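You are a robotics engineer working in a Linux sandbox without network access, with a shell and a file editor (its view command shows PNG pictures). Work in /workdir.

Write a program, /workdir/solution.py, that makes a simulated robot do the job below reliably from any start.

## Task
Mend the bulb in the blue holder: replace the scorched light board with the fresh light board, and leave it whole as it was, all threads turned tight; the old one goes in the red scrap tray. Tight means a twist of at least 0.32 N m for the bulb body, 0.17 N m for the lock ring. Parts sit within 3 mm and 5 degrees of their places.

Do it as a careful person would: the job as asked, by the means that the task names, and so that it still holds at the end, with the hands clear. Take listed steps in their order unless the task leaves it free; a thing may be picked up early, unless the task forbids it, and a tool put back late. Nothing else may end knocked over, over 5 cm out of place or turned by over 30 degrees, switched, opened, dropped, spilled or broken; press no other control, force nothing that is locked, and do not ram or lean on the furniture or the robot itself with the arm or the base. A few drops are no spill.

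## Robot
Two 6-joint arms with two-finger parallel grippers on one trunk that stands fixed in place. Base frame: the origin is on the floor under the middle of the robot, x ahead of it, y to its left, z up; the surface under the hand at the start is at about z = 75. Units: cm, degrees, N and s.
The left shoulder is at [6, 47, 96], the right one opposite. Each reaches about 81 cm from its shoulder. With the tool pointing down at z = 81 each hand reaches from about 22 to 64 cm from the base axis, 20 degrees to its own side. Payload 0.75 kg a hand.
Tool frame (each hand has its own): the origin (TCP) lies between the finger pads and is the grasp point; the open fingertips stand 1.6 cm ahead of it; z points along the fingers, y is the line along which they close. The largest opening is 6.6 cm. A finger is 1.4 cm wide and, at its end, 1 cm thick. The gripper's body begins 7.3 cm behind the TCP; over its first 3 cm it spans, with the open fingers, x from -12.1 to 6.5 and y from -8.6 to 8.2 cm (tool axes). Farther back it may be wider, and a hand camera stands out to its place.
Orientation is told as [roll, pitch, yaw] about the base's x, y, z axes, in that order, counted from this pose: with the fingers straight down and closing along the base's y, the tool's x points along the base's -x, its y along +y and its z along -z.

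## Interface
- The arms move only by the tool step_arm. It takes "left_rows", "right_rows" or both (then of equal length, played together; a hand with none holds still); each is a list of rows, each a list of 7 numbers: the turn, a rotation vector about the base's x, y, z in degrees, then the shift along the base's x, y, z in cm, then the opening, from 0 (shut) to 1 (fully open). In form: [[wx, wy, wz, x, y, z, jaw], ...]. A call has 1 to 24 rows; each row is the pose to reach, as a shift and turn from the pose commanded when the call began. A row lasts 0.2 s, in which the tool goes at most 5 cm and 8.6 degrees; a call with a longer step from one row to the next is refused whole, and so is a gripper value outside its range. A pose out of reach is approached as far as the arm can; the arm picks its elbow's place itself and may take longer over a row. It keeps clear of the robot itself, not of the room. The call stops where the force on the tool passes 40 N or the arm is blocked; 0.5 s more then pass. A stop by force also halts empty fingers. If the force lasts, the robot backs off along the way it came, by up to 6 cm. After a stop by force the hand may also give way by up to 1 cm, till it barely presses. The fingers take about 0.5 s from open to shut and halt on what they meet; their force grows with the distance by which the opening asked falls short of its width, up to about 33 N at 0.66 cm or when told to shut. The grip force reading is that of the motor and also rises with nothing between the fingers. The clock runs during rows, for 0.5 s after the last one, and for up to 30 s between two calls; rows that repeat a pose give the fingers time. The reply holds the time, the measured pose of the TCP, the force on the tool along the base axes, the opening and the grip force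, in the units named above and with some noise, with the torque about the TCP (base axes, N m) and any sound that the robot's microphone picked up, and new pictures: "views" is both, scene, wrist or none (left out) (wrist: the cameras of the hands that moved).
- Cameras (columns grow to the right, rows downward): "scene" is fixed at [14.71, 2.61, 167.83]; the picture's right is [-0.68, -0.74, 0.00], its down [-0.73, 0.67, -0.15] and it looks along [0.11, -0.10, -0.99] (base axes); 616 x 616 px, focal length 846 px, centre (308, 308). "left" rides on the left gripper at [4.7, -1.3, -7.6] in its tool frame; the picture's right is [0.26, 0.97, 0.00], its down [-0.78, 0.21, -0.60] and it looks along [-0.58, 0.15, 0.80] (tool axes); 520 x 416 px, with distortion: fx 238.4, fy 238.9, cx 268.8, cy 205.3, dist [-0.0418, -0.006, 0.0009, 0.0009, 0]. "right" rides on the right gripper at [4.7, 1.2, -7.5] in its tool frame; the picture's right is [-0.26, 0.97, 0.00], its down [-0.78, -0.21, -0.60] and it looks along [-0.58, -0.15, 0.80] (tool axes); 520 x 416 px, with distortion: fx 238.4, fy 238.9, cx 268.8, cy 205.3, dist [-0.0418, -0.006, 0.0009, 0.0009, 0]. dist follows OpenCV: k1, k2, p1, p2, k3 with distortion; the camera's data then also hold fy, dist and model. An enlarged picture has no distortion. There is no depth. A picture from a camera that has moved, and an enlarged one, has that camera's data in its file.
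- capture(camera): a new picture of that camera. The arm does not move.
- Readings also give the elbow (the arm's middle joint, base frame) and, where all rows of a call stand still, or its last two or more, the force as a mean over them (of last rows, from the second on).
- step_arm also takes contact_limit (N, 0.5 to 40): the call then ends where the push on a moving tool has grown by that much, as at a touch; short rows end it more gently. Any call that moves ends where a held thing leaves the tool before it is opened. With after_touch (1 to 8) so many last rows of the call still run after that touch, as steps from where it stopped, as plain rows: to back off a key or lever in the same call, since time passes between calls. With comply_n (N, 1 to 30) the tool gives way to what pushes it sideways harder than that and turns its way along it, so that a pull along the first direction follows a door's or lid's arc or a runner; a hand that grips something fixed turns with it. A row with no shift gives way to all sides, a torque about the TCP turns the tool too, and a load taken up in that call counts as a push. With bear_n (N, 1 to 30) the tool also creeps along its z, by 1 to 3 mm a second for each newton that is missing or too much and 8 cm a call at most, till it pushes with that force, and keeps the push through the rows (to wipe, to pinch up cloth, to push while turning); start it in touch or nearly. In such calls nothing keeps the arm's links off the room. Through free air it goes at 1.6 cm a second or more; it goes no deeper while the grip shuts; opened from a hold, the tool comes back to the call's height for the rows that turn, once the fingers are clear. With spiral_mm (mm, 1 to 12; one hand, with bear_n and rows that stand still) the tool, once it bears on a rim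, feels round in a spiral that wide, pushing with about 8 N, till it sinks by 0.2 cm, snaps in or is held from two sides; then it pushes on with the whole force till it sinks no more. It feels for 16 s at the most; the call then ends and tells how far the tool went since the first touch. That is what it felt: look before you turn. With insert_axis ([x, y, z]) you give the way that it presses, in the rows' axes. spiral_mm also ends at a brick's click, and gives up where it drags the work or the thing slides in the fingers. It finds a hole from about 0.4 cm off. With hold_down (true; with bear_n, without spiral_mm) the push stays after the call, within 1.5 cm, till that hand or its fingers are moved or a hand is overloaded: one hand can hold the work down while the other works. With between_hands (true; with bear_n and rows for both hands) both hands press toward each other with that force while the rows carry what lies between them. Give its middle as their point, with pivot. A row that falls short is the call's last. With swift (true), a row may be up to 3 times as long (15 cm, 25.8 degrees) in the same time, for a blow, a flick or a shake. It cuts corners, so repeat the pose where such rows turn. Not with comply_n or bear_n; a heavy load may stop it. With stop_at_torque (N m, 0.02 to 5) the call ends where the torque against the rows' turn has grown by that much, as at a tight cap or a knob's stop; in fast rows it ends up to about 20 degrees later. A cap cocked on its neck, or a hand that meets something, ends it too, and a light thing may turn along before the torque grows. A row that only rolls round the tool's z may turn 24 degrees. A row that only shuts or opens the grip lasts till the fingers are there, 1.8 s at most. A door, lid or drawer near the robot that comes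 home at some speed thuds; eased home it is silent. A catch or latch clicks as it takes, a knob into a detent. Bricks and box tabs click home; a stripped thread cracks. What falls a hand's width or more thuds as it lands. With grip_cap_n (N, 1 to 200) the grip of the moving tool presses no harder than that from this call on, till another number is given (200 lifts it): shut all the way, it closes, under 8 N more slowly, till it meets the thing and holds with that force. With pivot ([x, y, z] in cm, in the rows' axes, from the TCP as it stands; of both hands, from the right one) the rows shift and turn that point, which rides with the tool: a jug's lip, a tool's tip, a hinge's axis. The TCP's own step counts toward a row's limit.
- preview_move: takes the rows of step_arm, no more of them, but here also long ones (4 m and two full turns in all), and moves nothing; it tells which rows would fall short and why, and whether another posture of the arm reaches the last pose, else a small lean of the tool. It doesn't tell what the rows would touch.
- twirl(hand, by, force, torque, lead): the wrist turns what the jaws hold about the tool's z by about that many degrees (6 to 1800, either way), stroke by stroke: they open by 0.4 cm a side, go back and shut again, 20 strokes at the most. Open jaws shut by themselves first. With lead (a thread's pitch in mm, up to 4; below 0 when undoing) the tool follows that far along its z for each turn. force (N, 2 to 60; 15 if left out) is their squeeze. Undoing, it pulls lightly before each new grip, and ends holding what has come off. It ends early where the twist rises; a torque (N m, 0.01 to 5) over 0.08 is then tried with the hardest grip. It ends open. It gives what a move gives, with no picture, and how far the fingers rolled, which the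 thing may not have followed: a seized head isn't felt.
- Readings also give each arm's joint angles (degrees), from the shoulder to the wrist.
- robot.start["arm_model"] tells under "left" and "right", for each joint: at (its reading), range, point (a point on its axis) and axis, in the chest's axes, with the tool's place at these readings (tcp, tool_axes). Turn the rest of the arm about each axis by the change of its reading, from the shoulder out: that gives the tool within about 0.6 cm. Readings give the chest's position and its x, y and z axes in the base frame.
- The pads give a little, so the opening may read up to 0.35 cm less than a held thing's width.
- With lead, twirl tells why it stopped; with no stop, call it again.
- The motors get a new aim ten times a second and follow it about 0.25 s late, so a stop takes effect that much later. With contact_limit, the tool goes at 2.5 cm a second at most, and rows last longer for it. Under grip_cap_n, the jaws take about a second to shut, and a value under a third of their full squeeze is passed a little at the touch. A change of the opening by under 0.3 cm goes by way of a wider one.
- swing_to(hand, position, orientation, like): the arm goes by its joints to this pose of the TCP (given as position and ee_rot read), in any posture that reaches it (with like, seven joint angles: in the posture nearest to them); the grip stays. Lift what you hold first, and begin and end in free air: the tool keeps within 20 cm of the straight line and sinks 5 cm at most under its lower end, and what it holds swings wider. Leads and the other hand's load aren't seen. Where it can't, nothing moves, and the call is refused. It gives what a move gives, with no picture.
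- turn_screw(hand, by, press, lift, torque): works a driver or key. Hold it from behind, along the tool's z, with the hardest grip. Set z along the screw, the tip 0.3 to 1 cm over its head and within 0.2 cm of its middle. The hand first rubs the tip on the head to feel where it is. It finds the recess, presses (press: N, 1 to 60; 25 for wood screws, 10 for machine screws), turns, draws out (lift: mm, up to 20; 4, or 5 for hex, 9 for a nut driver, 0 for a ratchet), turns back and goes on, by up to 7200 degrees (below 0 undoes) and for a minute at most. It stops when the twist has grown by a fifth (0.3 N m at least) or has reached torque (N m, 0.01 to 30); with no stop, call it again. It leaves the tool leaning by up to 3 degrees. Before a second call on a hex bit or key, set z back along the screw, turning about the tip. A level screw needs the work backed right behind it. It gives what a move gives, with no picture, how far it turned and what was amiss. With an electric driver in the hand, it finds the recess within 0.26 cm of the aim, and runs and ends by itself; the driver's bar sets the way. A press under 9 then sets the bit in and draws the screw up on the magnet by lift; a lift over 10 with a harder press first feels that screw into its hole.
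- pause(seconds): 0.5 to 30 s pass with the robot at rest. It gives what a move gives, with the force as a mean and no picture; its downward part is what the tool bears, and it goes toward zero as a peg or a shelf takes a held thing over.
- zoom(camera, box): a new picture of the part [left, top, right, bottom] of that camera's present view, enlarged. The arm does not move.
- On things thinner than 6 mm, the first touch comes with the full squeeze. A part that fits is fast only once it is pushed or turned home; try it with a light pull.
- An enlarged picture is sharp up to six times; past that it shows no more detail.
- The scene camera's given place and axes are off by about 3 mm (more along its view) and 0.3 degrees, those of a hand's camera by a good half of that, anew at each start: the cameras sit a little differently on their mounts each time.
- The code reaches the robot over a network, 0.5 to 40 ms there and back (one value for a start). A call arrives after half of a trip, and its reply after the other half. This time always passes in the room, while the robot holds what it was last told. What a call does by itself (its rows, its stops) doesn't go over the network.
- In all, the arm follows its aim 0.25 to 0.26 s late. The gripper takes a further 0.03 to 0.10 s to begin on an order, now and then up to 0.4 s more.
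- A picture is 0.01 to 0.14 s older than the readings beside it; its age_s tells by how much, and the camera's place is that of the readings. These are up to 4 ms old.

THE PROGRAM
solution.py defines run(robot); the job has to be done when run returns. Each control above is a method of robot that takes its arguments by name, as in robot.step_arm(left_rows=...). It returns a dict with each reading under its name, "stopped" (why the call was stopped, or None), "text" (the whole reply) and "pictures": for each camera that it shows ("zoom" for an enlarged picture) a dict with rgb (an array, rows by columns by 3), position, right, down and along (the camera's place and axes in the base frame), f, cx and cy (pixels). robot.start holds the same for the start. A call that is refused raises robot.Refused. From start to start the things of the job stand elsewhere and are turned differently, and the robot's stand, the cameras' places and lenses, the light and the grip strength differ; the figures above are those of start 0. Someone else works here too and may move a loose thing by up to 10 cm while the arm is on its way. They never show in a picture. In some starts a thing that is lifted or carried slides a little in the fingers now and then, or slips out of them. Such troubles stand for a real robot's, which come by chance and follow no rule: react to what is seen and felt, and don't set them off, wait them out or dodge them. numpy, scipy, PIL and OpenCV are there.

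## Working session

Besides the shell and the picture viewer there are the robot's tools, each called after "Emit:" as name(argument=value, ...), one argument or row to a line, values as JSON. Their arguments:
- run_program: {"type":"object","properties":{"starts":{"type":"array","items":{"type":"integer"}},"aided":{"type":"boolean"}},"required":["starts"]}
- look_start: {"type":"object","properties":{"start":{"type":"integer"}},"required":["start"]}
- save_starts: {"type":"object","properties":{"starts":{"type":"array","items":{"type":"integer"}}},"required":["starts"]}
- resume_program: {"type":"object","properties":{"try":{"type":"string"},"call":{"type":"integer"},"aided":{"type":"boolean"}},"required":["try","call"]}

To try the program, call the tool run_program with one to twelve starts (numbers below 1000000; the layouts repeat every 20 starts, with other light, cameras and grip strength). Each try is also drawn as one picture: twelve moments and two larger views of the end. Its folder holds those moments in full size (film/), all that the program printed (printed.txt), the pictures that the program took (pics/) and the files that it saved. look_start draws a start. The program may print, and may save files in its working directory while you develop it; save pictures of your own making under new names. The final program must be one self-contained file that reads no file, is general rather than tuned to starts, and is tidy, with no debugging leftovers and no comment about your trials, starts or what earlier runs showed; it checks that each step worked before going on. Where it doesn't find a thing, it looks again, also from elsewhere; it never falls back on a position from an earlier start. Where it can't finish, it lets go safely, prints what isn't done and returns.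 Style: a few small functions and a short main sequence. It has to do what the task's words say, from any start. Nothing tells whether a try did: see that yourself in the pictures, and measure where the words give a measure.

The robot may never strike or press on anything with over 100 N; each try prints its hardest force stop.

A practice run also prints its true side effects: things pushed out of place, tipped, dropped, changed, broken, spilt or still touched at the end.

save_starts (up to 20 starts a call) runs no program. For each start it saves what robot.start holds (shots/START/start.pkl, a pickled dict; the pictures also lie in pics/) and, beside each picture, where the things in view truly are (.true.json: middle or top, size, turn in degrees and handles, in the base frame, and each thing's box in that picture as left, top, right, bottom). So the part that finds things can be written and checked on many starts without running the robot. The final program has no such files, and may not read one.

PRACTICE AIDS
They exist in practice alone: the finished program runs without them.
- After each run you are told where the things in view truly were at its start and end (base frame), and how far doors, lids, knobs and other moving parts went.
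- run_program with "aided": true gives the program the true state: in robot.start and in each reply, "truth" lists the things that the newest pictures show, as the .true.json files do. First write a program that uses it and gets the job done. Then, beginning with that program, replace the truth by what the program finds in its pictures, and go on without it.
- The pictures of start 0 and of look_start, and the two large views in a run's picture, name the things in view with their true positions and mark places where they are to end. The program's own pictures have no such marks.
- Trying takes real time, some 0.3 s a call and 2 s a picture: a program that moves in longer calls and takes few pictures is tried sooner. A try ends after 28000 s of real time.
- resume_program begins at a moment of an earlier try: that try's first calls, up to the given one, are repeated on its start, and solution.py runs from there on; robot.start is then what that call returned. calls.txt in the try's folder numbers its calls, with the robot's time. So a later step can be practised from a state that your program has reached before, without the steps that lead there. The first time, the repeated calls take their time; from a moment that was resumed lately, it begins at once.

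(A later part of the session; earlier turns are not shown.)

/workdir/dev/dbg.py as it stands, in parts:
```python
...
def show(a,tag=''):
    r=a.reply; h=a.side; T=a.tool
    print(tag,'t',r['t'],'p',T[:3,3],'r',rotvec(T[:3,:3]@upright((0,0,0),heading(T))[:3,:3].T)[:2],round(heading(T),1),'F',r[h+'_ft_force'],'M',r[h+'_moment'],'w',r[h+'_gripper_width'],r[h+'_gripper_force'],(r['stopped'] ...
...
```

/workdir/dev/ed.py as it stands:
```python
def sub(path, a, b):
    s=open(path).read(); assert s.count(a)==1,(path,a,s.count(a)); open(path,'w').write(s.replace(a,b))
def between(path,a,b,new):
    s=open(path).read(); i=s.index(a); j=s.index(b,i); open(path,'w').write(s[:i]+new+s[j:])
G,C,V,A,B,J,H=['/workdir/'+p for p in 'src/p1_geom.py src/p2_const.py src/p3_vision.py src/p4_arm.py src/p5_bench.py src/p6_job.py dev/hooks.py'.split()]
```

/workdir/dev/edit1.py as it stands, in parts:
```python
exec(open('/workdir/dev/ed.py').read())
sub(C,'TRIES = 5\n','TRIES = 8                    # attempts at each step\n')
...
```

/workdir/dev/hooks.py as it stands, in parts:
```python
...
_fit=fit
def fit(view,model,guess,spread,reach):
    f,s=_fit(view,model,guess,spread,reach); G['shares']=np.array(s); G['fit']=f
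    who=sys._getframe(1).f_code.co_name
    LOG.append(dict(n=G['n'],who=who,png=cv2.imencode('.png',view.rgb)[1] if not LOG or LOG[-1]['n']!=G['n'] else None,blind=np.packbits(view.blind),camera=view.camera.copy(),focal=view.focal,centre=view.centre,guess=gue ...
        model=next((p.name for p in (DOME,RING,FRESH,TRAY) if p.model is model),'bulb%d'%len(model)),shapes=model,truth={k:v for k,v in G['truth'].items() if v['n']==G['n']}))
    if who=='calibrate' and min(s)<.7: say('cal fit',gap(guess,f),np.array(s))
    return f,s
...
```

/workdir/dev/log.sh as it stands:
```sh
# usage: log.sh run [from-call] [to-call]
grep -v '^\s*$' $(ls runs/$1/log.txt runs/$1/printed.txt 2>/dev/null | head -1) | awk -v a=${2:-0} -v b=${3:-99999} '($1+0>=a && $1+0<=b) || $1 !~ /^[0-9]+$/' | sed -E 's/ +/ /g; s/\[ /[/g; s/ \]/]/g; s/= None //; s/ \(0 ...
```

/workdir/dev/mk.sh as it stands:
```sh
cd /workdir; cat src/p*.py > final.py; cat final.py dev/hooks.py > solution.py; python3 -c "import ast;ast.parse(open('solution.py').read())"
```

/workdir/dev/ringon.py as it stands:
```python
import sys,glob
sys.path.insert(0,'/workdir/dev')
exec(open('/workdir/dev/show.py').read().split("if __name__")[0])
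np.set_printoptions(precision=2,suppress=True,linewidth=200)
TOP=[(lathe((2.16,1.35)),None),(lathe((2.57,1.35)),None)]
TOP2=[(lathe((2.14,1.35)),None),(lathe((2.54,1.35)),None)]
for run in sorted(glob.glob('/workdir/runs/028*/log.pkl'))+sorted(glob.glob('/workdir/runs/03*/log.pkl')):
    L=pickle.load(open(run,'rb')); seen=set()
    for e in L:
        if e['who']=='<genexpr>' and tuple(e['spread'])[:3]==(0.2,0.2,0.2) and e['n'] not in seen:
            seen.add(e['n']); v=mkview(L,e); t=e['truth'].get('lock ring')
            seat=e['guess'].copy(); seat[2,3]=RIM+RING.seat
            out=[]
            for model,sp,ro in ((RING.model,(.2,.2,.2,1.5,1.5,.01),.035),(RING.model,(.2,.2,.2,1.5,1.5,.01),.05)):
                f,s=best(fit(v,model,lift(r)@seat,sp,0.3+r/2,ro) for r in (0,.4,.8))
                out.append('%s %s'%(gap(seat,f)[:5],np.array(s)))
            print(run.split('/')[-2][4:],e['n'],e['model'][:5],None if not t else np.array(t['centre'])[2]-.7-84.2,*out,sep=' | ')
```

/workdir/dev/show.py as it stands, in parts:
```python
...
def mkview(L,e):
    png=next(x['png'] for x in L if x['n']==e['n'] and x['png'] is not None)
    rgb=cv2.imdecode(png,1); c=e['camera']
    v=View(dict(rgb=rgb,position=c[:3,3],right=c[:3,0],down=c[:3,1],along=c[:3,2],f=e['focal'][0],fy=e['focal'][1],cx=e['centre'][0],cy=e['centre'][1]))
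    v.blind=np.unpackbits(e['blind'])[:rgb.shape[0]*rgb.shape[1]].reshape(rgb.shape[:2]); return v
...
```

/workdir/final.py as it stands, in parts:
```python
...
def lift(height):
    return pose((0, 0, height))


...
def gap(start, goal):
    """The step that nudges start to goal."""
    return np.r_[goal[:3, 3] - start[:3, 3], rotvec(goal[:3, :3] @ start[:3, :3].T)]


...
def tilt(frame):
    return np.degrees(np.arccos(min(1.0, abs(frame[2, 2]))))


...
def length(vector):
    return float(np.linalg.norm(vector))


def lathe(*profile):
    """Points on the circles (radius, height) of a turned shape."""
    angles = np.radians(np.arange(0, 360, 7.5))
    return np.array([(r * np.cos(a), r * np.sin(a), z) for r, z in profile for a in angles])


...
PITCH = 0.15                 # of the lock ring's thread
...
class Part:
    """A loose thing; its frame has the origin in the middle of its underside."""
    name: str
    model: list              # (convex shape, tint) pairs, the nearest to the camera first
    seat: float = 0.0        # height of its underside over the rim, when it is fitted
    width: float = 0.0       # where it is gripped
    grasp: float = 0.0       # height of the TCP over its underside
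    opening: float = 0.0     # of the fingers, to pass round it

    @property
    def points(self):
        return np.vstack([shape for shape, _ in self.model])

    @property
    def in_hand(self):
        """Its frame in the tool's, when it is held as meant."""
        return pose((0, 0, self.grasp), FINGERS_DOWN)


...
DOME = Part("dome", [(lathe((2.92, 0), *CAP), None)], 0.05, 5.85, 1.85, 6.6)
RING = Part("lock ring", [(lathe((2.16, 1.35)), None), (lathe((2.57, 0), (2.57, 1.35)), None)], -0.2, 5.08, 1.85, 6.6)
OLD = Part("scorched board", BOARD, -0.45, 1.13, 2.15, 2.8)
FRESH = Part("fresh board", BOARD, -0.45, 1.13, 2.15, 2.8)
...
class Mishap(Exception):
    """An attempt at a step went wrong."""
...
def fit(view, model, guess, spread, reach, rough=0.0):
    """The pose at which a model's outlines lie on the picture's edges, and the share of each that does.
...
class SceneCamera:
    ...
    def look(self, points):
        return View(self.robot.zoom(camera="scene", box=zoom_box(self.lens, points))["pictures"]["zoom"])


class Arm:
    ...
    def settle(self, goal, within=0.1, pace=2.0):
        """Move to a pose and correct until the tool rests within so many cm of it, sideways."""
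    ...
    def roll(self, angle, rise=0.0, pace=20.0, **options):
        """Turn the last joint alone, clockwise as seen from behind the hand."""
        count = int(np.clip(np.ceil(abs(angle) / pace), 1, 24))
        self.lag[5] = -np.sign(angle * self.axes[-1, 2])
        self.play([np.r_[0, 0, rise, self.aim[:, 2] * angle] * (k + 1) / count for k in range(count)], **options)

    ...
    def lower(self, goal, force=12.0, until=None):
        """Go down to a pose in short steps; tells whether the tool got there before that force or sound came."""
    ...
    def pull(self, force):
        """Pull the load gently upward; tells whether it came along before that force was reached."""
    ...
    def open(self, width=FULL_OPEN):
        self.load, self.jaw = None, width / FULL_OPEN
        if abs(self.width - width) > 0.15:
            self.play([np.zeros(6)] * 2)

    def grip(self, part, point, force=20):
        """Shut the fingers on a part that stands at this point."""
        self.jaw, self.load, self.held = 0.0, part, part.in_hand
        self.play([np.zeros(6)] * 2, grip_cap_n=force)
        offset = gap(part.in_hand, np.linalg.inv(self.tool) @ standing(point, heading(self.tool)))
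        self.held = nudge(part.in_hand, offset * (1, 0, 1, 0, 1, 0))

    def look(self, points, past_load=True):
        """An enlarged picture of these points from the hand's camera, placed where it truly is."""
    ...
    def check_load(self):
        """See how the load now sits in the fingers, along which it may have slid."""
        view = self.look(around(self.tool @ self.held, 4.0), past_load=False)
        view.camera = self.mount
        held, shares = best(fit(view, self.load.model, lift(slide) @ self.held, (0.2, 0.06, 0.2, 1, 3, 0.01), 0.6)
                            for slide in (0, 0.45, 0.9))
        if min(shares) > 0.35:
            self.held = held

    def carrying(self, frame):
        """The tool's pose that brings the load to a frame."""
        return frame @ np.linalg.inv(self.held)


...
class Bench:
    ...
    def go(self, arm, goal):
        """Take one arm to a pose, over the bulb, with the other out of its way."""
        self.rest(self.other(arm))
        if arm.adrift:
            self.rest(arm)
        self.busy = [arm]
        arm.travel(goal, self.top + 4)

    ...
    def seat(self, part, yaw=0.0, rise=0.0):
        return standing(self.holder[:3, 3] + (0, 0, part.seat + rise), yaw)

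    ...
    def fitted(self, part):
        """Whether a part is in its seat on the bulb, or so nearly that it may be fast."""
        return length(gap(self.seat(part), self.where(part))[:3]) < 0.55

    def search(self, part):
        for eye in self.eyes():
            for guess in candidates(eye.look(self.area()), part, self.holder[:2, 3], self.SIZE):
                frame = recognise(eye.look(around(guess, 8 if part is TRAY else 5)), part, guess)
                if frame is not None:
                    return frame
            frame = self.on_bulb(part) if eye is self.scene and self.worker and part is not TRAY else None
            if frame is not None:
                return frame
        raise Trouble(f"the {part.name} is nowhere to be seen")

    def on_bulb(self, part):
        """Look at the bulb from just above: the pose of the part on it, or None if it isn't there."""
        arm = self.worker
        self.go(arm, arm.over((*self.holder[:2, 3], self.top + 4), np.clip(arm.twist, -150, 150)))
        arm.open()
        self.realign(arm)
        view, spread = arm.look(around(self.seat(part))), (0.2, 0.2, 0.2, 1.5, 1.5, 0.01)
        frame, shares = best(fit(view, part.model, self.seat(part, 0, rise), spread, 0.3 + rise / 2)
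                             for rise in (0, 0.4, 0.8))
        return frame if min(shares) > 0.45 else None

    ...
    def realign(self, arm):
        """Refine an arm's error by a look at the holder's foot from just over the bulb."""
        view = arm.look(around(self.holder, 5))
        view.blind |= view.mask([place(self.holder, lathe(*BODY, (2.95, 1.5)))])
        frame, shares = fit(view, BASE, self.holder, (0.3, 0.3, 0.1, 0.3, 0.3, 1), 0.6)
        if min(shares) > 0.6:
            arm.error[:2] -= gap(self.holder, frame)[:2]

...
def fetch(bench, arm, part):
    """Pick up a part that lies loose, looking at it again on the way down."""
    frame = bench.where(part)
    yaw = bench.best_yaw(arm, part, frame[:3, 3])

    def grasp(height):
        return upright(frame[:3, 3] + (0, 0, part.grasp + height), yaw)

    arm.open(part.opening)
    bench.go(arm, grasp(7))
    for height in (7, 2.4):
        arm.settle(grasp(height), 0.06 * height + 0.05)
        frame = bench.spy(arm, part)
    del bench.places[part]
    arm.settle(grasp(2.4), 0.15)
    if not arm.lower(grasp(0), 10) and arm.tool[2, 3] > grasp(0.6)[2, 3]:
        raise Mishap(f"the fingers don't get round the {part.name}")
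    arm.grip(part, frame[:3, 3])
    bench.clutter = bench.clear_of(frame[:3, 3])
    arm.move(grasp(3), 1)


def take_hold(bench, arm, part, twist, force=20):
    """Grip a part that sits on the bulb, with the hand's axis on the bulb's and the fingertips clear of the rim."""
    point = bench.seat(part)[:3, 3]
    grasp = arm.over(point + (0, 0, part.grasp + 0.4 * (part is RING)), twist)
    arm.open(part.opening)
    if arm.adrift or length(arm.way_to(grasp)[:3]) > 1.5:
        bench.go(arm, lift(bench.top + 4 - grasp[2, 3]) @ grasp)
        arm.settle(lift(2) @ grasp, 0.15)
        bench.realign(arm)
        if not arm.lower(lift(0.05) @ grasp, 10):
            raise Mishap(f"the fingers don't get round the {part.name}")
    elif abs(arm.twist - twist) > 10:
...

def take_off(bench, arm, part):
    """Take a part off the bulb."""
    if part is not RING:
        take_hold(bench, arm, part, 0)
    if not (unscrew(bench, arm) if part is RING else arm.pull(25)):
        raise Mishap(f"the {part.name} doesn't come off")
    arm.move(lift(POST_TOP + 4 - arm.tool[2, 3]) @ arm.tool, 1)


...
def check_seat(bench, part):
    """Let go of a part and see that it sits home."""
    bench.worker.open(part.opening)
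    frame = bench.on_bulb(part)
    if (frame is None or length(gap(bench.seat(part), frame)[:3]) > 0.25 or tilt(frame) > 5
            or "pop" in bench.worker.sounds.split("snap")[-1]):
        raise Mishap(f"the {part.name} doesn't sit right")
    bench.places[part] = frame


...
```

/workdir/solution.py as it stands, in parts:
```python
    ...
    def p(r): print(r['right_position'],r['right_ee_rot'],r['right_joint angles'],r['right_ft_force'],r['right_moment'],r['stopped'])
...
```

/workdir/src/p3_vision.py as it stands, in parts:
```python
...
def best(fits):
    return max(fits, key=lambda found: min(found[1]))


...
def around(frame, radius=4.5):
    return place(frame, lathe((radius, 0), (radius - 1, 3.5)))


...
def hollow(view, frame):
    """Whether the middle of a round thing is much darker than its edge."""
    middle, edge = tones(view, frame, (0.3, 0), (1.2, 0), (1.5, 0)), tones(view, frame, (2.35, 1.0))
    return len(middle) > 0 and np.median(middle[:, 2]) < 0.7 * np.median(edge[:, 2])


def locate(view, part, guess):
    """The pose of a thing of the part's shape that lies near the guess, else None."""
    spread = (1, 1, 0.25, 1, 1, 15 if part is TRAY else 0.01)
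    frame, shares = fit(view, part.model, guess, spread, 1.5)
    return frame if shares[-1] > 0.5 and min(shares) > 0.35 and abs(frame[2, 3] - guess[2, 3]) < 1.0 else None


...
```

```bash
cd /workdir; python3 - <<'EOF'
s=open('dev/ringon.py').read()
s=s.replace("((RING.model,(.2,.2,.2,1.5,1.5,.01),.035),(RING.model,(.2,.2,.2,1.5,1.5,.01),.05))","((TOP2,(.2,.2,.2,1.5,1.5,.01),.035),(TOP2,(.2,.2,.2,1.5,1.5,.01),.05))")
open('dev/ringon.py','w').write(s)
EOF
python3 dev/ringon.py | sed -E 's/ +/ /g; s/([0-9]\.[0-9]{2})[0-9]+/\1/' | grep -v dome
```

```text
start18 | 278 | fresh | -9.20 | [-0.45 0.38 0.46 3.45 2.32] [0.38 0.8 ] | [-0.4 0.34 0.36 1.8 4.53] [0.41 0.84]
start18 | 374 | lock | 0.0 | [-0.04 -0.04 0.17 -1.31 0.21] [0.73 0.78] | [-0.02 -0.01 0.12 -0.57 0.15] [0.91 0.92]
start18 | 389 | lock | 0.0 | [-0.08 0.12 0.12 -0.2 0.58] [0.79 0.72] | [-0.07 0.12 0.12 -0.19 0.55] [0.94 0.85]
start2 | 225 | fresh | None | [-0.45 0.35 0.42 2.38 3.86] [0.37 0.77] | [-0.44 0.34 0.4 1.96 3.67] [0.41 0.82]
start2 | 280 | lock | 0.29 | [-0.06 0.1 0.32 -0.55 0.34] [0.81 0.74] | [-0.09 0.11 0.37 -0.33 0.82] [0.92 0.88]
start2 | 431 | lock | 0.0 | [ 0.01 0.02 0.07 0.1 -1.67] [0.62 0.64] | [ 0.01 0.03 0.08 0.4 -1.52] [0.83 0.78]
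start2 | 446 | lock | 0.0 | [-0.07 0.08 0.05 -0.26 0.77] [0.79 0.75] | [-0.08 0.09 0.08 -0.06 1.12] [0.93 0.9 ]
start2 | 480 | lock | 0.0 | [-0.01 0.01 0.21 -0.38 0.88] [0.75 0.75] | [-0.03 0.01 0.23 -0.37 1.14] [0.86 0.86]
start2 | 554 | lock | 0.29 | [-0.03 0.04 0.36 -0.38 0.59] [0.8 0.73] | [-0.06 0.06 0.4 -0.02 1.07] [0.94 0.88]
start2 | 673 | lock | 0.0 | [-0.08 -0. 0.15 -0.45 0.58] [0.82 0.78] | [-0.08 -0. 0.16 -0.48 0.62] [0.95 0.89]
start6 | 289 | fresh | None | [-0.48 -0.27 1.01 3.55 -2.95] [0.42 0.37] | [-0.36 -0.17 0.74 1.38 -2.02] [0.43 0.41]
start6 | 395 | lock | 0.09 | [-0.06 -0.03 0.25 -0.26 0.6 ] [0.81 0.78] | [-0.05 -0.03 0.23 -0.09 0.4 ] [0.93 0.92]
start6 | 435 | lock | 0.19 | [-0.07 -0.04 0.42 -0.65 0.65] [0.79 0.8 ] | [-0.06 -0.03 0.39 -0.4 0.41] [0.94 0.92]
start6 | 636 | lock | -0.10 | [-0.05 0.06 0.24 -0.62 1.08] [0.78 0.78] | [-0.06 0.06 0.26 -0.53 1.31] [0.92 0.88]
start2 | 222 | fresh | None | [-0.49 0.32 0.4 3.96 2.03] [0.48 0.78] | [-0.49 0.31 0.4 1.9 4.08] [0.5 0.82]
start3 | 223 | fresh | None | [-0.39 -0.41 0.5 -4.03 2.7 ] [0.43 0.74] | [-0.39 -0.4 0.49 -4.2 1.92] [0.48 0.8 ]
start3 | 303 | lock | 0.0 | [ 0.11 -0.02 0.2 -1.31 -0.8 ] [0.78 0.78] | [ 0.12 -0.02 0.22 -1.46 -1.07] [0.93 0.91]
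start6 | 153 | lock | 0.19 | [-0.05 -0.05 0.32 -0.12 0.11] [0.81 0.8 ] | [-0.06 -0.06 0.34 -0.36 0.46] [0.94 0.92]
start6 | 324 | fresh | None | [-0.51 -0.37 0.46 -0.75 0.89] [0.44 1. ] | [-0.44 -0.31 0.35 -4.32 1.82] [0.48 0.78]
start6 | 403 | lock | 0.0 | [ 0.11 -0.03 0.19 -1.27 -1.37] [0.74 0.8 ] | [ 0.11 -0.03 0.19 -1.35 -1.35] [0.89 0.93]
start8 | 213 | fresh | -9.20 | [-0.49 -0.37 0.51 -0.66 0.75] [0.49 1. ] | [-0.49 -0.37 0.51 -0.68 0.7 ] [0.56 1. ]
start8 | 284 | lock | 0.0 | [ 0.1 -0.02 0.17 -1.68 -0.75] [0.73 0.76] | [ 0.1 -0.01 0.17 -1.64 -0.8 ] [0.88 0.89]
```

```bash
cd /workdir; cat > dev/ringhand.py <<'EOF'
import sys,glob
exec(open('/workdir/dev/show.py').read().split("if __name__")[0])
np.set_printoptions(precision=2,suppress=True,linewidth=200)
TOP=[(lathe((2.16,1.38)),None),(lathe((2.56,1.38)),None)]
for run in sorted(glob.glob('/workdir/runs/028*/log.pkl')+glob.glob('/workdir/runs/03*/log.pkl')):
    L=pickle.load(open(run,'rb')); seen=set()
    for e in L:
        if e['model']!='lock ring' or e['n'] in seen or e['spread'][1]!=.06: continue
        seen.add(e['n']); v=mkview(L,e); o=[]
        for m in (RING.model,TOP):
            f,s=best(fit(v,m,lift(sl)@e['guess'],e['spread'],.6,.05) for sl in (0,.45,.9)); o.append('%s %s'%(gap(RING.in_hand,f)[[0,2,4]],np.array(s)))
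        print(run.split('/')[-2][:3]+run.split('/')[-2][9:],e['n'],*o,sep=' | ')
EOF
python3 dev/ringhand.py | sed -E 's/ +/ /g'
```

```text
02818 | 141 | [0.17 0.18 1.39] [0.9 0.96] | [0.14 0.24 0.34] [0.86 0.92]
02818 | 299 | [-0.03 -0.12 1.24] [0.85 0.95] | [-0.13 0.03 -0.88] [0.94 0.89]
02818 | 303 | [-0.03 -0.12 1.26] [0.89 0.96] | [-0.08 -0.02 0.01] [0.91 0.92]
0282 | 135 | [-0.07 -0.16 1.25] [0.87 0.96] | [-0.1 -0.1 0.37] [0.9 0.85]
0282 | 254 | [-0.09 -0.05 0.74] [0.86 0.93] | [-0.18 0.08 -1.39] [0.91 0.91]
0282 | 258 | [-0.09 -0.06 1.09] [0.88 0.94] | [-0.17 0.06 -1.05] [0.89 0.92]
0282 | 331 | [-0.08 -0.23 -1.55] [0.81 0.92] | [-0.08 0.22 0.88] [0.56 0.69]
0282 | 336 | [-0.05 -0.28 -0.51] [0.82 0.95] | [-0.1 -0.18 -2.69] [0.85 0.9 ]
0282 | 524 | [-0.13 0.44 2.36] [0.85 0.96] | [-0.2 0.55 0.86] [0.92 0.93]
0282 | 527 | [-0.1 0.4 2.94] [0.88 0.93] | [-0.16 0.51 1.44] [0.93 0.9 ]
0282 | 591 | [-0.27 0.05 -0.78] [0.87 0.98] | [-0.35 0.16 -2.72] [0.88 0.87]
0282 | 594 | [-0.26 0.04 -0.73] [0.86 0.96] | [-0.31 0.11 -1.82] [0.94 0.92]
0286 | 144 | [-0.01 -0.02 1.12] [0.87 0.9 ] | [-0.06 0.06 -0.38] [0.9 0.85]
0286 | 335 | [ 0.09 -0.1 1.74] [0.85 0.91] | [ 0.12 -0.1 2.17] [0.86 0.87]
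0286 | 339 | [ 0.09 -0.07 1.81] [0.8 0.93] | [ 0.13 -0.11 2.46] [0.82 0.88]
0286 | 502 | [-0.09 0.09 -0.07] [0.79 0.96] | [-0.09 0.1 -0.26] [0.78 0.88]
0286 | 505 | [-0.06 0.04 0.46] [0.76 0.9 ] | [-0.05 0.04 0.59] [0.81 0.88]
0302 | 134 | [-0.01 0.11 1.01] [0.91 0.94] | [-0.04 0.17 0.1 ] [0.92 0.86]
0303 | 134 | [0.04 0.08 1.14] [0.89 0.94] | [ 0.01 0.13 -0.01] [0.85 0.89]
0303 | 244 | [-0.1 -0.22 1.72] [0.79 0.97] | [-0.05 -0.27 2.87] [0.75 0.89]
0303 | 248 | [-0.12 -0.18 1.65] [0.87 0.92] | [-0.06 -0.25 2.87] [0.81 0.91]
0306 | 193 | [0.01 0.21 0.94] [0.86 0.97] | [0.01 0.22 0.34] [0.88 0.84]
0306 | 345 | [0.1 0.33 1.38] [0.83 0.95] | [0.15 0.29 2.36] [0.87 0.91]
0306 | 349 | [0.1 0.34 1.25] [0.84 0.92] | [0.15 0.31 2.07] [0.88 0.9 ]
0308 | 129 | [-0.01 0.21 -0.42] [0.9 0.98] | [-0.08 0.31 -1.51] [0.88 0.85]
0308 | 232 | [0.12 0. 1.45] [0.75 0.97] | [ 0.15 -0.03 2.23] [0.77 0.87]
0308 | 235 | [0.1 0.06 1.33] [0.78 0.94] | [ 0.18 -0.06 2.85] [0.83 0.89]
```

```bash
cd /workdir; cat > dev/ringfalse.py <<'EOF'
import sys,glob
exec(open('/workdir/dev/show.py').read().split("if __name__")[0])
np.set_printoptions(precision=2,suppress=True,linewidth=200)
for run in sorted(glob.glob('/workdir/runs/028*/log.pkl')+glob.glob('/workdir/runs/03*/log.pkl')):
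    L=pickle.load(open(run,'rb'))
    for e in L:
        if e['model']!='lock ring' or e['who']!='locate': continue
        v=mkview(L,e); t=e['truth'].get('lock ring')
        true=t is not None and length(np.array(t['centre'])-(0,0,.7)-e['guess'][:3,3])<1.8
        f,s=fit(v,RING.model,e['guess'],e['spread'],1.5,.05)
        if (min(s)<.72) if true else (min(s)>.38): print(run.split('/')[-2],e['n'],true,v.rgb.shape[0],e['guess'][:3,3],f[:3,3],np.array(s),hollow(v,f),t and t['centre'])
EOF
python3 dev/ringfalse.py | sed -E 's/ +/ /g'
```

```text
028_start18 381 False 616 [41.83 3.33 75. ] [41.24 4.44 75.1 ] [0.71 0.49] False [41.0, 5.5, 84.9]
028_start18 415 False 417 [39.08 -1.17 75. ] [39.64 -1.15 75.26] [0.58 0.41] True [41.0, 5.5, 84.9]
028_start2 228 True 417 [32.02 19.31 75. ] [32.11 18.61 76.05] [0.49 0.22] True [32.8, 18.7, 75.7]
028_start2 448 True 417 [40.51 0.57 84.67] [40.45 0.47 84.97] [0.55 0.99] False [41.0, 0.5, 84.9]
028_start2 451 True 417 [40.44 0.47 84.98] [40.48 0.47 84.66] [0.65 0.93] False [41.0, 0.5, 84.9]
028_start2 549 False 616 [39.83 -0.87 75. ] [40.43 0.06 74.87] [0.78 0.68] False [41.0, 0.5, 85.2]
028_start6 431 False 616 [ 56.28 -18.04 75. ] [ 56.72 -18.86 75.03] [0.42 0.39] False None
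028_start6 432 False 616 [43.78 -5.04 75. ] [45.17 -4.45 74.87] [0.65 0.74] False [46.0, -4.5, 85.1]
030_start2 238 True 417 [37.06 11.87 74.43] [37.02 11.97 74.86] [0.94 0.71] True [37.3, 11.9, 75.7]
030_start2 250 True 417 [37.06 11.87 74.42] [37.04 11.98 74.85] [0.91 0.69] True [37.3, 11.9, 75.7]
030_start2 262 True 417 [37.05 11.87 74.4 ] [37.02 11.99 74.89] [0.94 0.7 ] True [37.3, 11.9, 75.7]
030_start2 274 True 417 [37.06 11.87 74.45] [37.02 11.98 74.84] [0.94 0.71] True [37.3, 11.9, 75.7]
030_start2 286 True 417 [37.06 11.87 74.41] [37.01 11.97 74.85] [0.94 0.69] True [37.3, 11.9, 75.7]
```

```bash
cd /workdir; python3 - <<'EOF'
exec(open('/workdir/dev/ed.py').read())
sub(C,"""    opening: float = 0.0     # of the fingers, to pass round it
""","""    opening: float = 0.0     # of the fingers, to pass round it
    rough: float = 0.0       # how wavy its edges are
""")
between(C,'RING = Part(','OLD = Part','''RING_TOP = [(lathe((2.16, 1.35)), None), (lathe((2.57, 1.35)), None)]
RING = Part("lock ring", [RING_TOP[0], (lathe((2.57, 0), (2.57, 1.35)), None)], -0.2, 5.08, 1.85, 6.6, 0.05)
''')
sub(V,"frame, shares = fit(view, part.model, guess, spread, 1.5)","frame, shares = fit(view, part.model, guess, spread, 1.5, part.rough)")
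between(A,"        held, shares = best(fit(view, self.load.model","    def carrying","""        spread = (0.2, 0.06, 0.2, 1, 3, 0.01)
        held, shares = best(fit(view, self.load.model, lift(slide) @ self.held, spread, 0.6, self.load.rough)
                            for slide in (0, 0.45, 0.9))
        if min(shares) > 0.35 + 5 * self.load.rough:
            self.held = held

""")
between(B,"        view, spread = arm.look(around(self.seat(part)))","    def spy","""        view, model = arm.look(around(self.seat(part))), RING_TOP if part is RING else part.model
        frame, shares = best(fit(view, model, self.seat(part, 0, rise), (0.2, 0.2, 0.2, 1.5, 1.5, 0.01),
                                 0.3 + rise / 2, part.rough) for rise in (0, 0.4, 0.8))
        return frame if min(shares) > 0.45 + 4 * part.rough else None

""")
between(B,"    arm.open(part.opening)\n    if arm.adrift","def take_off",'''    arm.open(part.opening)
    bench.go(arm, lift(bench.top + 4 - grasp[2, 3]) @ grasp)
    arm.settle(lift(2) @ grasp, 0.15)
    bench.realign(arm)
    if not arm.lower(lift(0.05) @ grasp, 10):
        raise Mishap(f"the fingers don't get round the {part.name}")
    arm.settle(grasp, 0.08, 1)
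    bench.places.pop(part, None)
    arm.grip(part, point, force)


def unscrew(bench, arm):
    """Turn the ring back under a light pull, stroke by stroke, until it comes off; tells whether it did."""
    for _ in range(7):
        take_hold(bench, arm, RING, -160, 30)
        if arm.pull(4):
            return True
        arm.roll(-20, pace=4)
        arm.roll(-300, PITCH * 0.8, 15)
        if arm.pull(9):
            return True
    return False


''')
sub(J,"""    if (frame is None or length(gap(bench.seat(part), frame)[:3]) > 0.25 or tilt(frame) > 5
            or "pop" in bench.worker.sounds.split("snap")[-1]):
        raise Mishap(f"the {part.name} doesn't sit right")
    bench.places[part] = frame
""","""    if frame is not None:
        bench.places[part] = frame
    if frame is None or not bench.fitted(part) or tilt(frame) > 5 or "pop" in bench.worker.sounds.split("snap")[-1]:
        raise Mishap(f"the {part.name} doesn't sit right")
""")
sub(H,"def fit(view,model,guess,spread,reach):\n    f,s=_fit(view,model,guess,spread,reach)","def fit(view,model,guess,spread,reach,rough=0.):\n    f,s=_fit(view,model,guess,spread,reach,rough)")
sub(H,"if p.model is model),'bulb%d'%len(model))","if p.model is model),'ringtop' if model is RING_TOP else 'bulb%d'%len(model))")
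EOF
sh dev/mk.sh
```

```text
(no output)
```

Emit:
run_program(
  starts=[2,6,7,11,19,18],
  aided=true,
)

```text
start 2: the program ran to its end; ended at 452 s after 454 calls; force stops 0; side effects: none; picture: runs/032_start2/film.png
truly, at the start (base frame, cm): bulb body middle [41.0, 0.5, 80.8], turned -90.0 degrees; fresh light board middle [35.1, 12.9, 76.1], turned 75.0 degrees; milky dome middle [41.0, 0.5, 86.6], turned -90.0 degrees; red scrap tray top [49.4, 16.0, 75.4], turned -77.0 degrees; spring stand iron plug middle [58.7, -9.0, 80.1], turned 90.0 degrees; short stand iron plug middle [58.7, -3.0, 80.1], turned 90.0 degrees; iron strip switch middle [58.6, 2.5, 78.1], turned to -12.0 degrees (shut -12.0, open 12.0); red scrap tray middle [49.4, 16.0, 76.1], turned -77.0 degrees
truly, at the end (base frame, cm): bulb body middle [41.0, 0.5, 80.8], turned -90.0 degrees; fresh light board middle [41.0, 0.5, 85.0], turned 132.0 degrees; milky dome middle [41.0, 0.5, 86.6], turned 90.0 degrees; scorched light board middle [49.4, 15.6, 76.5], turned -72.0 degrees; red scrap tray top [49.5, 15.7, 75.4], turned -77.0 degrees; red scrap tray middle [49.5, 15.7, 76.1], turned -77.0 degrees
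truly, parts that move: iron strip switch turns from -12 (shut) to 12 (open) degrees: -12 at the start, -12 to -12 on the way, -12 at the end
277 the lock ring isn't where it was

start 6: the program ran to its end; ended at 455 s after 446 calls; force stops 0; side effects: none; picture: runs/032_start6/film.png
truly, at the start (base frame, cm): fresh light board middle [45.5, -20.4, 76.1], turned -33.0 degrees; milky dome middle [46.0, -4.5, 86.6], turned -90.0 degrees; red scrap tray top [43.9, 11.6, 75.4], turned -75.0 degrees; red scrap tray middle [43.9, 11.6, 76.1], turned -75.0 degrees; spring stand iron plug middle [63.7, -14.0, 80.1], turned 90.0 degrees; short stand iron plug middle [63.7, -8.0, 80.1], turned 90.0 degrees; iron strip switch middle [63.6, -2.5, 78.1], turned to -12.0 degrees (shut -12.0, open 12.0)
truly, at the end (base frame, cm): bulb body middle [46.0, -4.5, 80.8], turned -90.0 degrees; fresh light board middle [46.0, -4.5, 85.0], turned -21.0 degrees; milky dome middle [46.0, -4.5, 86.6], turned -90.0 degrees; scorched light board middle [44.2, 11.4, 76.5], turned 2.0 degrees; red scrap tray top [44.1, 11.4, 75.4], turned -75.0 degrees; red scrap tray middle [44.1, 11.4, 76.1], turned -75.0 degrees
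truly, parts that move: iron strip switch turns from -12 (shut) to 12 (open) degrees: -12 at the start, -12 to -12 on the way, -12 at the end

start 7: the program ran to its end; ended at 440 s after 447 calls; force stops 0; side effects: none; picture: runs/032_start7/film.png
truly, at the start (base frame, cm): fresh light board middle [46.9, -18.6, 76.1], turned 16.0 degrees; milky dome middle [46.0, -4.5, 86.6], turned -90.0 degrees; red scrap tray top [42.9, 12.1, 75.4], turned -55.0 degrees; red scrap tray middle [42.9, 12.1, 76.1], turned -55.0 degrees; spring stand iron plug middle [63.7, -14.0, 80.1], turned 90.0 degrees; short stand iron plug middle [63.7, -8.0, 80.1], turned 90.0 degrees
truly, at the end (base frame, cm): bulb body middle [46.0, -4.5, 80.8], turned -90.0 degrees; fresh light board middle [46.0, -4.5, 85.0], turned 29.0 degrees; milky dome middle [46.0, -4.5, 86.6], turned -100.0 degrees; scorched light board middle [42.9, 11.9, 76.5], turned 34.0 degrees; red scrap tray top [43.0, 12.0, 75.4], turned -55.0 degrees; red scrap tray middle [43.0, 12.0, 76.1], turned -55.0 degrees
truly, parts that move: iron strip switch turns from -12 (shut) to 12 (open) degrees: -12 at the start, -12 to -12 on the way, -12 at the end

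start 11: the program ran to its end; ended at 212 s after 204 calls; force stops 0; side effects: none; picture: runs/032_start11/film.png
truly, at the start (base frame, cm): bulb body middle [46.0, -9.5, 80.8], turned -90.0 degrees; fresh light board middle [43.7, -22.1, 76.1], turned -108.0 degrees; milky dome middle [46.0, -9.5, 86.6], turned -90.0 degrees; red scrap tray top [42.7, 4.0, 75.4], turned -73.0 degrees; red scrap tray middle [42.7, 4.0, 76.1], turned -73.0 degrees; spring stand iron plug middle [63.7, -19.0, 80.1], turned 90.0 degrees; short stand iron plug middle [63.7, -13.0, 80.1], turned 90.0 degrees; iron strip switch middle [63.6, -7.5, 78.1], turned to -12.0 degrees (shut -12.0, open 12.0)
truly, at the end (base frame, cm): bulb body middle [46.0, -9.5, 80.8], turned -90.0 degrees; fresh light board middle [43.7, -22.1, 76.1], turned -108.0 degrees; lock ring middle [37.7, -25.4, 75.7], turned 99.0 degrees; milky dome middle [37.6, -16.5, 77.1], turned 42.0 degrees; scorched light board middle [46.7, -28.5, 76.1], turned -79.0 degrees; red scrap tray top [42.7, 4.0, 75.4], turned -73.0 degrees
truly, parts that move: iron strip switch turns from -12 (shut) to 12 (open) degrees: -12 at the start, -12 to -12 on the way, -12 at the end
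Stopped: there is no room on the mat to put a part down. Not done: take the scorched board to the scrap tray; press the fresh board in; screw the lock ring tight; press the dome on; see that the scorched board still lies in the tray.

start 19: the program ran to its end; ended at 409 s after 415 calls; force stops 1, the hardest at 40 N; side effects: none; picture: runs/032_start19/film.png
truly, at the start (base frame, cm): bulb body middle [36.0, 5.5, 80.8], turned -90.0 degrees; fresh light board middle [26.9, 9.7, 76.1], turned 16.0 degrees; milky dome middle [36.0, 5.5, 86.6], turned -90.0 degrees; red scrap tray top [34.5, 23.3, 75.4], turned -73.0 degrees; spring stand iron plug middle [53.7, -4.0, 80.1], turned 90.0 degrees; short stand iron plug middle [53.7, 2.0, 80.1], turned 90.0 degrees; iron strip switch middle [53.6, 7.5, 78.1], turned to -12.0 degrees (shut -12.0, open 12.0); red scrap tray middle [34.5, 23.3, 76.1], turned -73.0 degrees; spring stand iron cord middle [67.1, 5.2, 78.0]; short stand iron cord middle [68.1, 3.7, 77.1]; flux brush middle [69.1, 1.1, 77.0], turned -85.0 degrees; worn green sponge middle [66.8, 13.8, 78.0]; spare led board middle [72.0, 9.9, 79.3], turned -93.0 degrees
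truly, at the end (base frame, cm): bulb body middle [36.0, 5.5, 80.8], turned -90.0 degrees; fresh light board middle [36.0, 5.5, 85.0], turned 31.0 degrees; milky dome middle [36.0, 5.5, 86.6], turned -89.0 degrees; scorched light board middle [34.6, 23.3, 76.5], turned -86.0 degrees; red scrap tray top [34.6, 23.3, 75.4], turned -73.0 degrees; red scrap tray middle [34.6, 23.3, 76.1], turned -73.0 degrees; tweezers middle [52.9, 57.2, 75.5], turned 76.0 degrees; tweezer leaf middle [53.2, 55.9, 75.4], turned to -0.0 degrees (shut 0.0, open 4.0); empty bulb housing middle [60.1, 32.8, 76.9], turned 71.0 degrees
truly, parts that move: iron strip switch turns from -12 (shut) to 12 (open) degrees: -12 at the start, -12 to -12 on the way, -12 at the end; tweezer leaf turns from 0 (shut) to 4 (open) degrees: -0 at the start, -0 to -0 on the way, -0 at the end
91 the left hand met something

start 18: the program ran to its end; ended at 494 s after 502 calls; force stops 0; side effects: none; picture: runs/032_start18/film.png
truly, at the start (base frame, cm): bulb body middle [41.0, 5.5, 80.8], turned -90.0 degrees; fresh light board middle [38.6, -12.3, 76.1], turned -172.0 degrees; milky dome middle [41.0, 5.5, 86.6], turned -90.0 degrees; red scrap tray top [36.7, 23.7, 75.4], turned -90.0 degrees; red scrap tray middle [36.7, 23.7, 76.1], turned -90.0 degrees; spring stand iron plug middle [58.7, -4.0, 80.1], turned 90.0 degrees; short stand iron plug middle [58.7, 2.0, 80.1], turned 90.0 degrees; iron strip switch middle [58.6, 7.5, 78.1], turned to -12.0 degrees (shut -12.0, open 12.0)
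truly, at the end (base frame, cm): bulb body middle [41.0, 5.5, 80.8], turned -90.0 degrees; fresh light board middle [41.0, 5.5, 85.0], turned 49.0 degrees; milky dome middle [41.0, 5.5, 86.6], turned -90.0 degrees; scorched light board middle [36.6, 23.6, 76.5], turned -78.0 degrees; red scrap tray top [36.7, 23.7, 75.4], turned -90.0 degrees; red scrap tray middle [36.7, 23.7, 76.1], turned -90.0 degrees
truly, parts that move: iron strip switch turns from -12 (shut) to 12 (open) degrees: -12 at the start, -12 to -12 on the way, -12 at the end
293 the fresh board doesn't snap home
```

```bash
cd /workdir; W=190 sh dev/log.sh 032_start11 60 | grep -vE 'realign|settle|take_hold|roll |pull' | cut -c1-170; echo ======; W=210 sh dev/log.sh 032_start19 70 112 | grep -v locate; awk '$1>=86 && $1<=92' runs/032_start19/trace.txt | sed -E 's/ +/ /g' | cut -c1-200
```

```text
 60 62 < feel_height right error [-0.48 0.27 0.02 0.21 -0.7 1.44]
 60 62 > take_off right dome
 70 70 lower [[45.63 -9.46 86.35] t0.0 10] True 6 7.91:2 7.50:2 7.11:2 6.87:2 6.58:0 6.15:2 | tool [45.6 -9.56 86.15] t0.2 tw-1 F[3.1 3.3 2.] Mz0.03 w6.56 
 74 73 HEARD pop
 77 76 > park right [right]
 77 76 < free_spot [right] = [37.13 -16.46 75.] room 4.7 stretch [-44.7]
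 80 81 > set_down right [37.13 -16.46 75.] 174.44
 81 81 < check_load right held [0.04 -0. -0.3 0.14 2.22 0.] [0.84] -> [37.06 -16.46 80.99] t2.1 TRUE [37.4 -16.5 80.9] t0 y41.0
 91 88 lower [[37.15 -16.46 75.35] t2.2 9] False 9 9.49:2 9.02:2 8.57:2 7.94:2 7.38:2 6.91:2 6.68:10 | tool [37.19 -16.42 76.68] t2.3 tw132 F[-5.3 -5.2 9.9] Mz-0.06 w5.83
 93 92 > take_off right lock ring
104 103 lower [[45.63 -9.46 86.5] t0.0 10] True 6 8.08:3 7.47:2 6.92:3 6.77:2 6.75:1 6.43:3 | tool [45.64 -9.43 86.43] t0.3 tw-161 F[1.4 1.3 3.3] Mz-0.01 w6.60 
105 104 grip moved [-0.03 -0.1 -0.27 -0.4 0.31 -0.]
110 113 open moved [0.13 0.12 0.56 0.55 -0.53 0.3]
119 122 lower [[45.63 -9.46 86.5] t0.0 10] True 4 7.94:3 7.28:2 6.71:2 6.48:3 | tool [45.55 -9.56 86.48] t0.7 tw-161 F[-1.9 -1.7 2.7] Mz0.03 w6.58 
126 133 open moved [-0.02 -0.04 0.54 0.13 -0.05 0.5]
137 143 lower [[45.63 -9.46 86.5] t0.0 10] True 6 7.85:2 7.36:1 6.99:2 6.97:2 6.66:3 6.53:2 | tool [45.61 -9.5 86.53] t0.9 tw-161 F[2.9 2.7 2.3] Mz0.01 w6.60 
149 157 > park right [right]
149 157 < free_spot [right] = [37.13 -25.46 75.] room 4.5 stretch [-61.0]
152 162 > set_down right [37.13 -25.46 75.] 154.67
153 162 < check_load right held [0.07 -0.01 0.23 0.12 2.01 0.] [0.8 0.99] -> [37.13 -25.49 80.77] t1.6 TRUE [37.6 -25.6 80.7] t0 y99.0
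164 170 lower [[37.13 -25.46 75.88] t2.0 9] False 10 9.61:2 9.12:3 8.60:3 8.16:3 7.55:2 7.24:6 7.14:18 | tool [37.31 -25.37 77.14] t2.1 tw123 F[1.2 -0.8 18.3] Mz0.07 w5.0
166 173 > scrap 
166 173 > take_off right scorched board
178 185 lower [[45.63 -9.46 86.15] t0.0 10] True 6 7.72:3 7.24:3 6.94:2 6.66:3 6.47:2 6.15:2 | tool [45.58 -9.52 86.15] t0.2 tw-0 F[-1.4 -1.9 2.1] Mz-0.02 w2.81 
181 188 HEARD pop
184 191 > park right [left right]
184 191 > park right [right]
184 191 < free_spot [right] = [46.13 -28.46 75.] room 4.5 stretch [-42.4]
187 195 > set_down right [46.13 -28.46 75.] 54.79
188 195 < check_load right held [0.02 -0.02 -0.01 -0.67 0.65 -0.] [0.74 0.99] -> [46.03 -28.34 80.56] t0.7 TRUE [46.5 -28.5 80.52] t0 y-80.0
199 204 lower [[46.09 -28.43 75.94] t0.9 9] False 10 9.74:2 9.22:3 8.74:2 8.16:3 7.80:2 7.34:4 7.16:10 | tool [46.14 -28.39 77.16] t1.5 tw28 F[-0.5 -1.6 10.1] Mz0.01 w1.1
204 212 END
======
 71 76 lower [[36. 5.48 86.35] t0.0 10] True 7 7.78:2 7.34:4 7.01:2 6.81:3 6.63:3 6.50:2 6.34:2 | tool [36.04 5.5 86.34] t0.3 tw-1 F[0.7 -0.8 1.9] Mz0.00 w6.61 
 72 78 < take_hold left tool [36.02 5.44 86.23] t0.4 tw-1 F[0.2 0. 4.3] Mz0.01 w5.75 TRUE [36. 5.5 84.5] t0 y-90.0
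 73 78 HEARD pop
 74 79 pull [25] True 2 6.80:-4 7.01:-5 | tool [36.06 5.39 87.01] t0.3 tw-2 F[0.2 -1.6 -4.9] Mz0.04 w5.75 TRUE [36.1 5.5 85.2] t0 y-90.0
 75 81 > park left [left]
 75 81 < free_spot [left] = [42.5 14.48 75.] room 4.7 stretch [-32.1]
 78 86 > set_down left [42.5 14.48 75.] 98.27
 79 86 < check_load left held [0.12 -0. -0.19 -0.21 2.25 -0.] [0.84] -> [42.43 14.19 81.01] t2.3 TRUE [42.4 14.1 80.7] t1 y63.0
 90 95 lower [[42.49 14.53 75.46] t2.3 9] False 10 9.19:2 8.66:3 8.14:3 7.68:3 7.22:2 6.92:8 6.86:15 | tool [42.52 14.52 76.86] t2.1 tw141 F[-5.2 5.6 14.6] Mz-0.09 w5.76 TRUE [42.4 14.3 75.] t0 y63.0
 91 95 STOP stopped in row 1 (left hand): the force on the tool passed its limit at 40 N (the readings are 
 91 95 MISHAP the left hand met something
 91 95 > recover 
 92 96 > take_off left lock ring
101 112 < realign left [-0.09 0.03 0.] [1. 0.99]
108 117 lower [[36. 5.48 86.5] t0.0 10] True 7 7.85:3 7.42:3 7.10:2 6.90:2 6.75:3 6.73:3 6.42:2 | tool [35.96 5.57 86.42] t0.7 tw-161 F[-0.8 1.6 2.2] Mz-0.04 w6.62 
112 121 < take_hold left tool [36.08 5.46 86.34] t0.3 tw-161 F[2.3 -1.3 -2.1] Mz-0.01 w5.01 TRUE [36. 5.5 84.2] t0 y-90.0
86 l shift 1 step [ 0.03 -0.02 -0.5 -0.04 -0.09 -0. ] tool [42.48 14.56 78.14] q [ 43.56 40.81 83.7 -3.62 54.71 141.03] lag [ 0.29 1.15 1.22 -0.69 -1. 1.24] F [ 0.3 -0.3 3. ] w 5.75
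87 l shift 1 step [ 0. -0. -0.5 -0. 0. -0. ] tool [42.46 14.56 77.68] q [ 43.58 41.24 83.9 -3.66 54. 141.12] lag [ 0.53 1.08 1.35 -1.05 -1. 1.59] F [ 1.1 -0.8 2.8] w 5.75
88 l shift 1 step [ 0. -0. -0.5 -0. 0. -0. ] tool [42.42 14.57 77.22] q [ 43.6 41.79 83.91 -3.69 53.53 141.25] lag [ 0.4 0.78 0.94 -0.95 -1. 1.38] F [-0.7 0.1 1.8] w 5.75
89 l shift 1 step [ 0.05 -0.03 -0.5 -0.06 -0.13 -0.01] tool [42.47 14.54 76.92] q [ 43.59 42.13 83.9 -3.72 53.08 141.22] lag [ 0.28 1.2 1. -0.99 -1. 0.99] F [-2.7 3.4 8.5] w 5.75
90 l shift 1 step [ 0. -0. -0.49 -0. 0. -0. ] tool [42.52 14.52 76.86] q [ 43.57 42.22 83.88 -3.7 52.9 140.9 ] lag [ 0.31 1.2 1.1 -1.37 -1. 1.59] F [-5.2 5.6 14.6] w 5.76
91 l open 2 step [0. 0. 0. 0. 0. 0.] tool [42.7 14.54 76.84] q [ 43.42 42.26 83.88 -3.8 52.52 141.11] lag [0. 1.11 1.11 0. 0. 0. ] F [0.8 0. 2.7] w 6.62
92 l shift 2 step [ 0.62 -0.65 3.88 -1.69 -1.6 0.1 ] tool [42.98 14.24 79.59] q [ 43.49 39.27 83.43 -3.79 54.91 140.82] lag [ 0. -0.9 -1. 1. 1. 0. ] F [ 1.9 -2.6 -3.9] w 6.62
```

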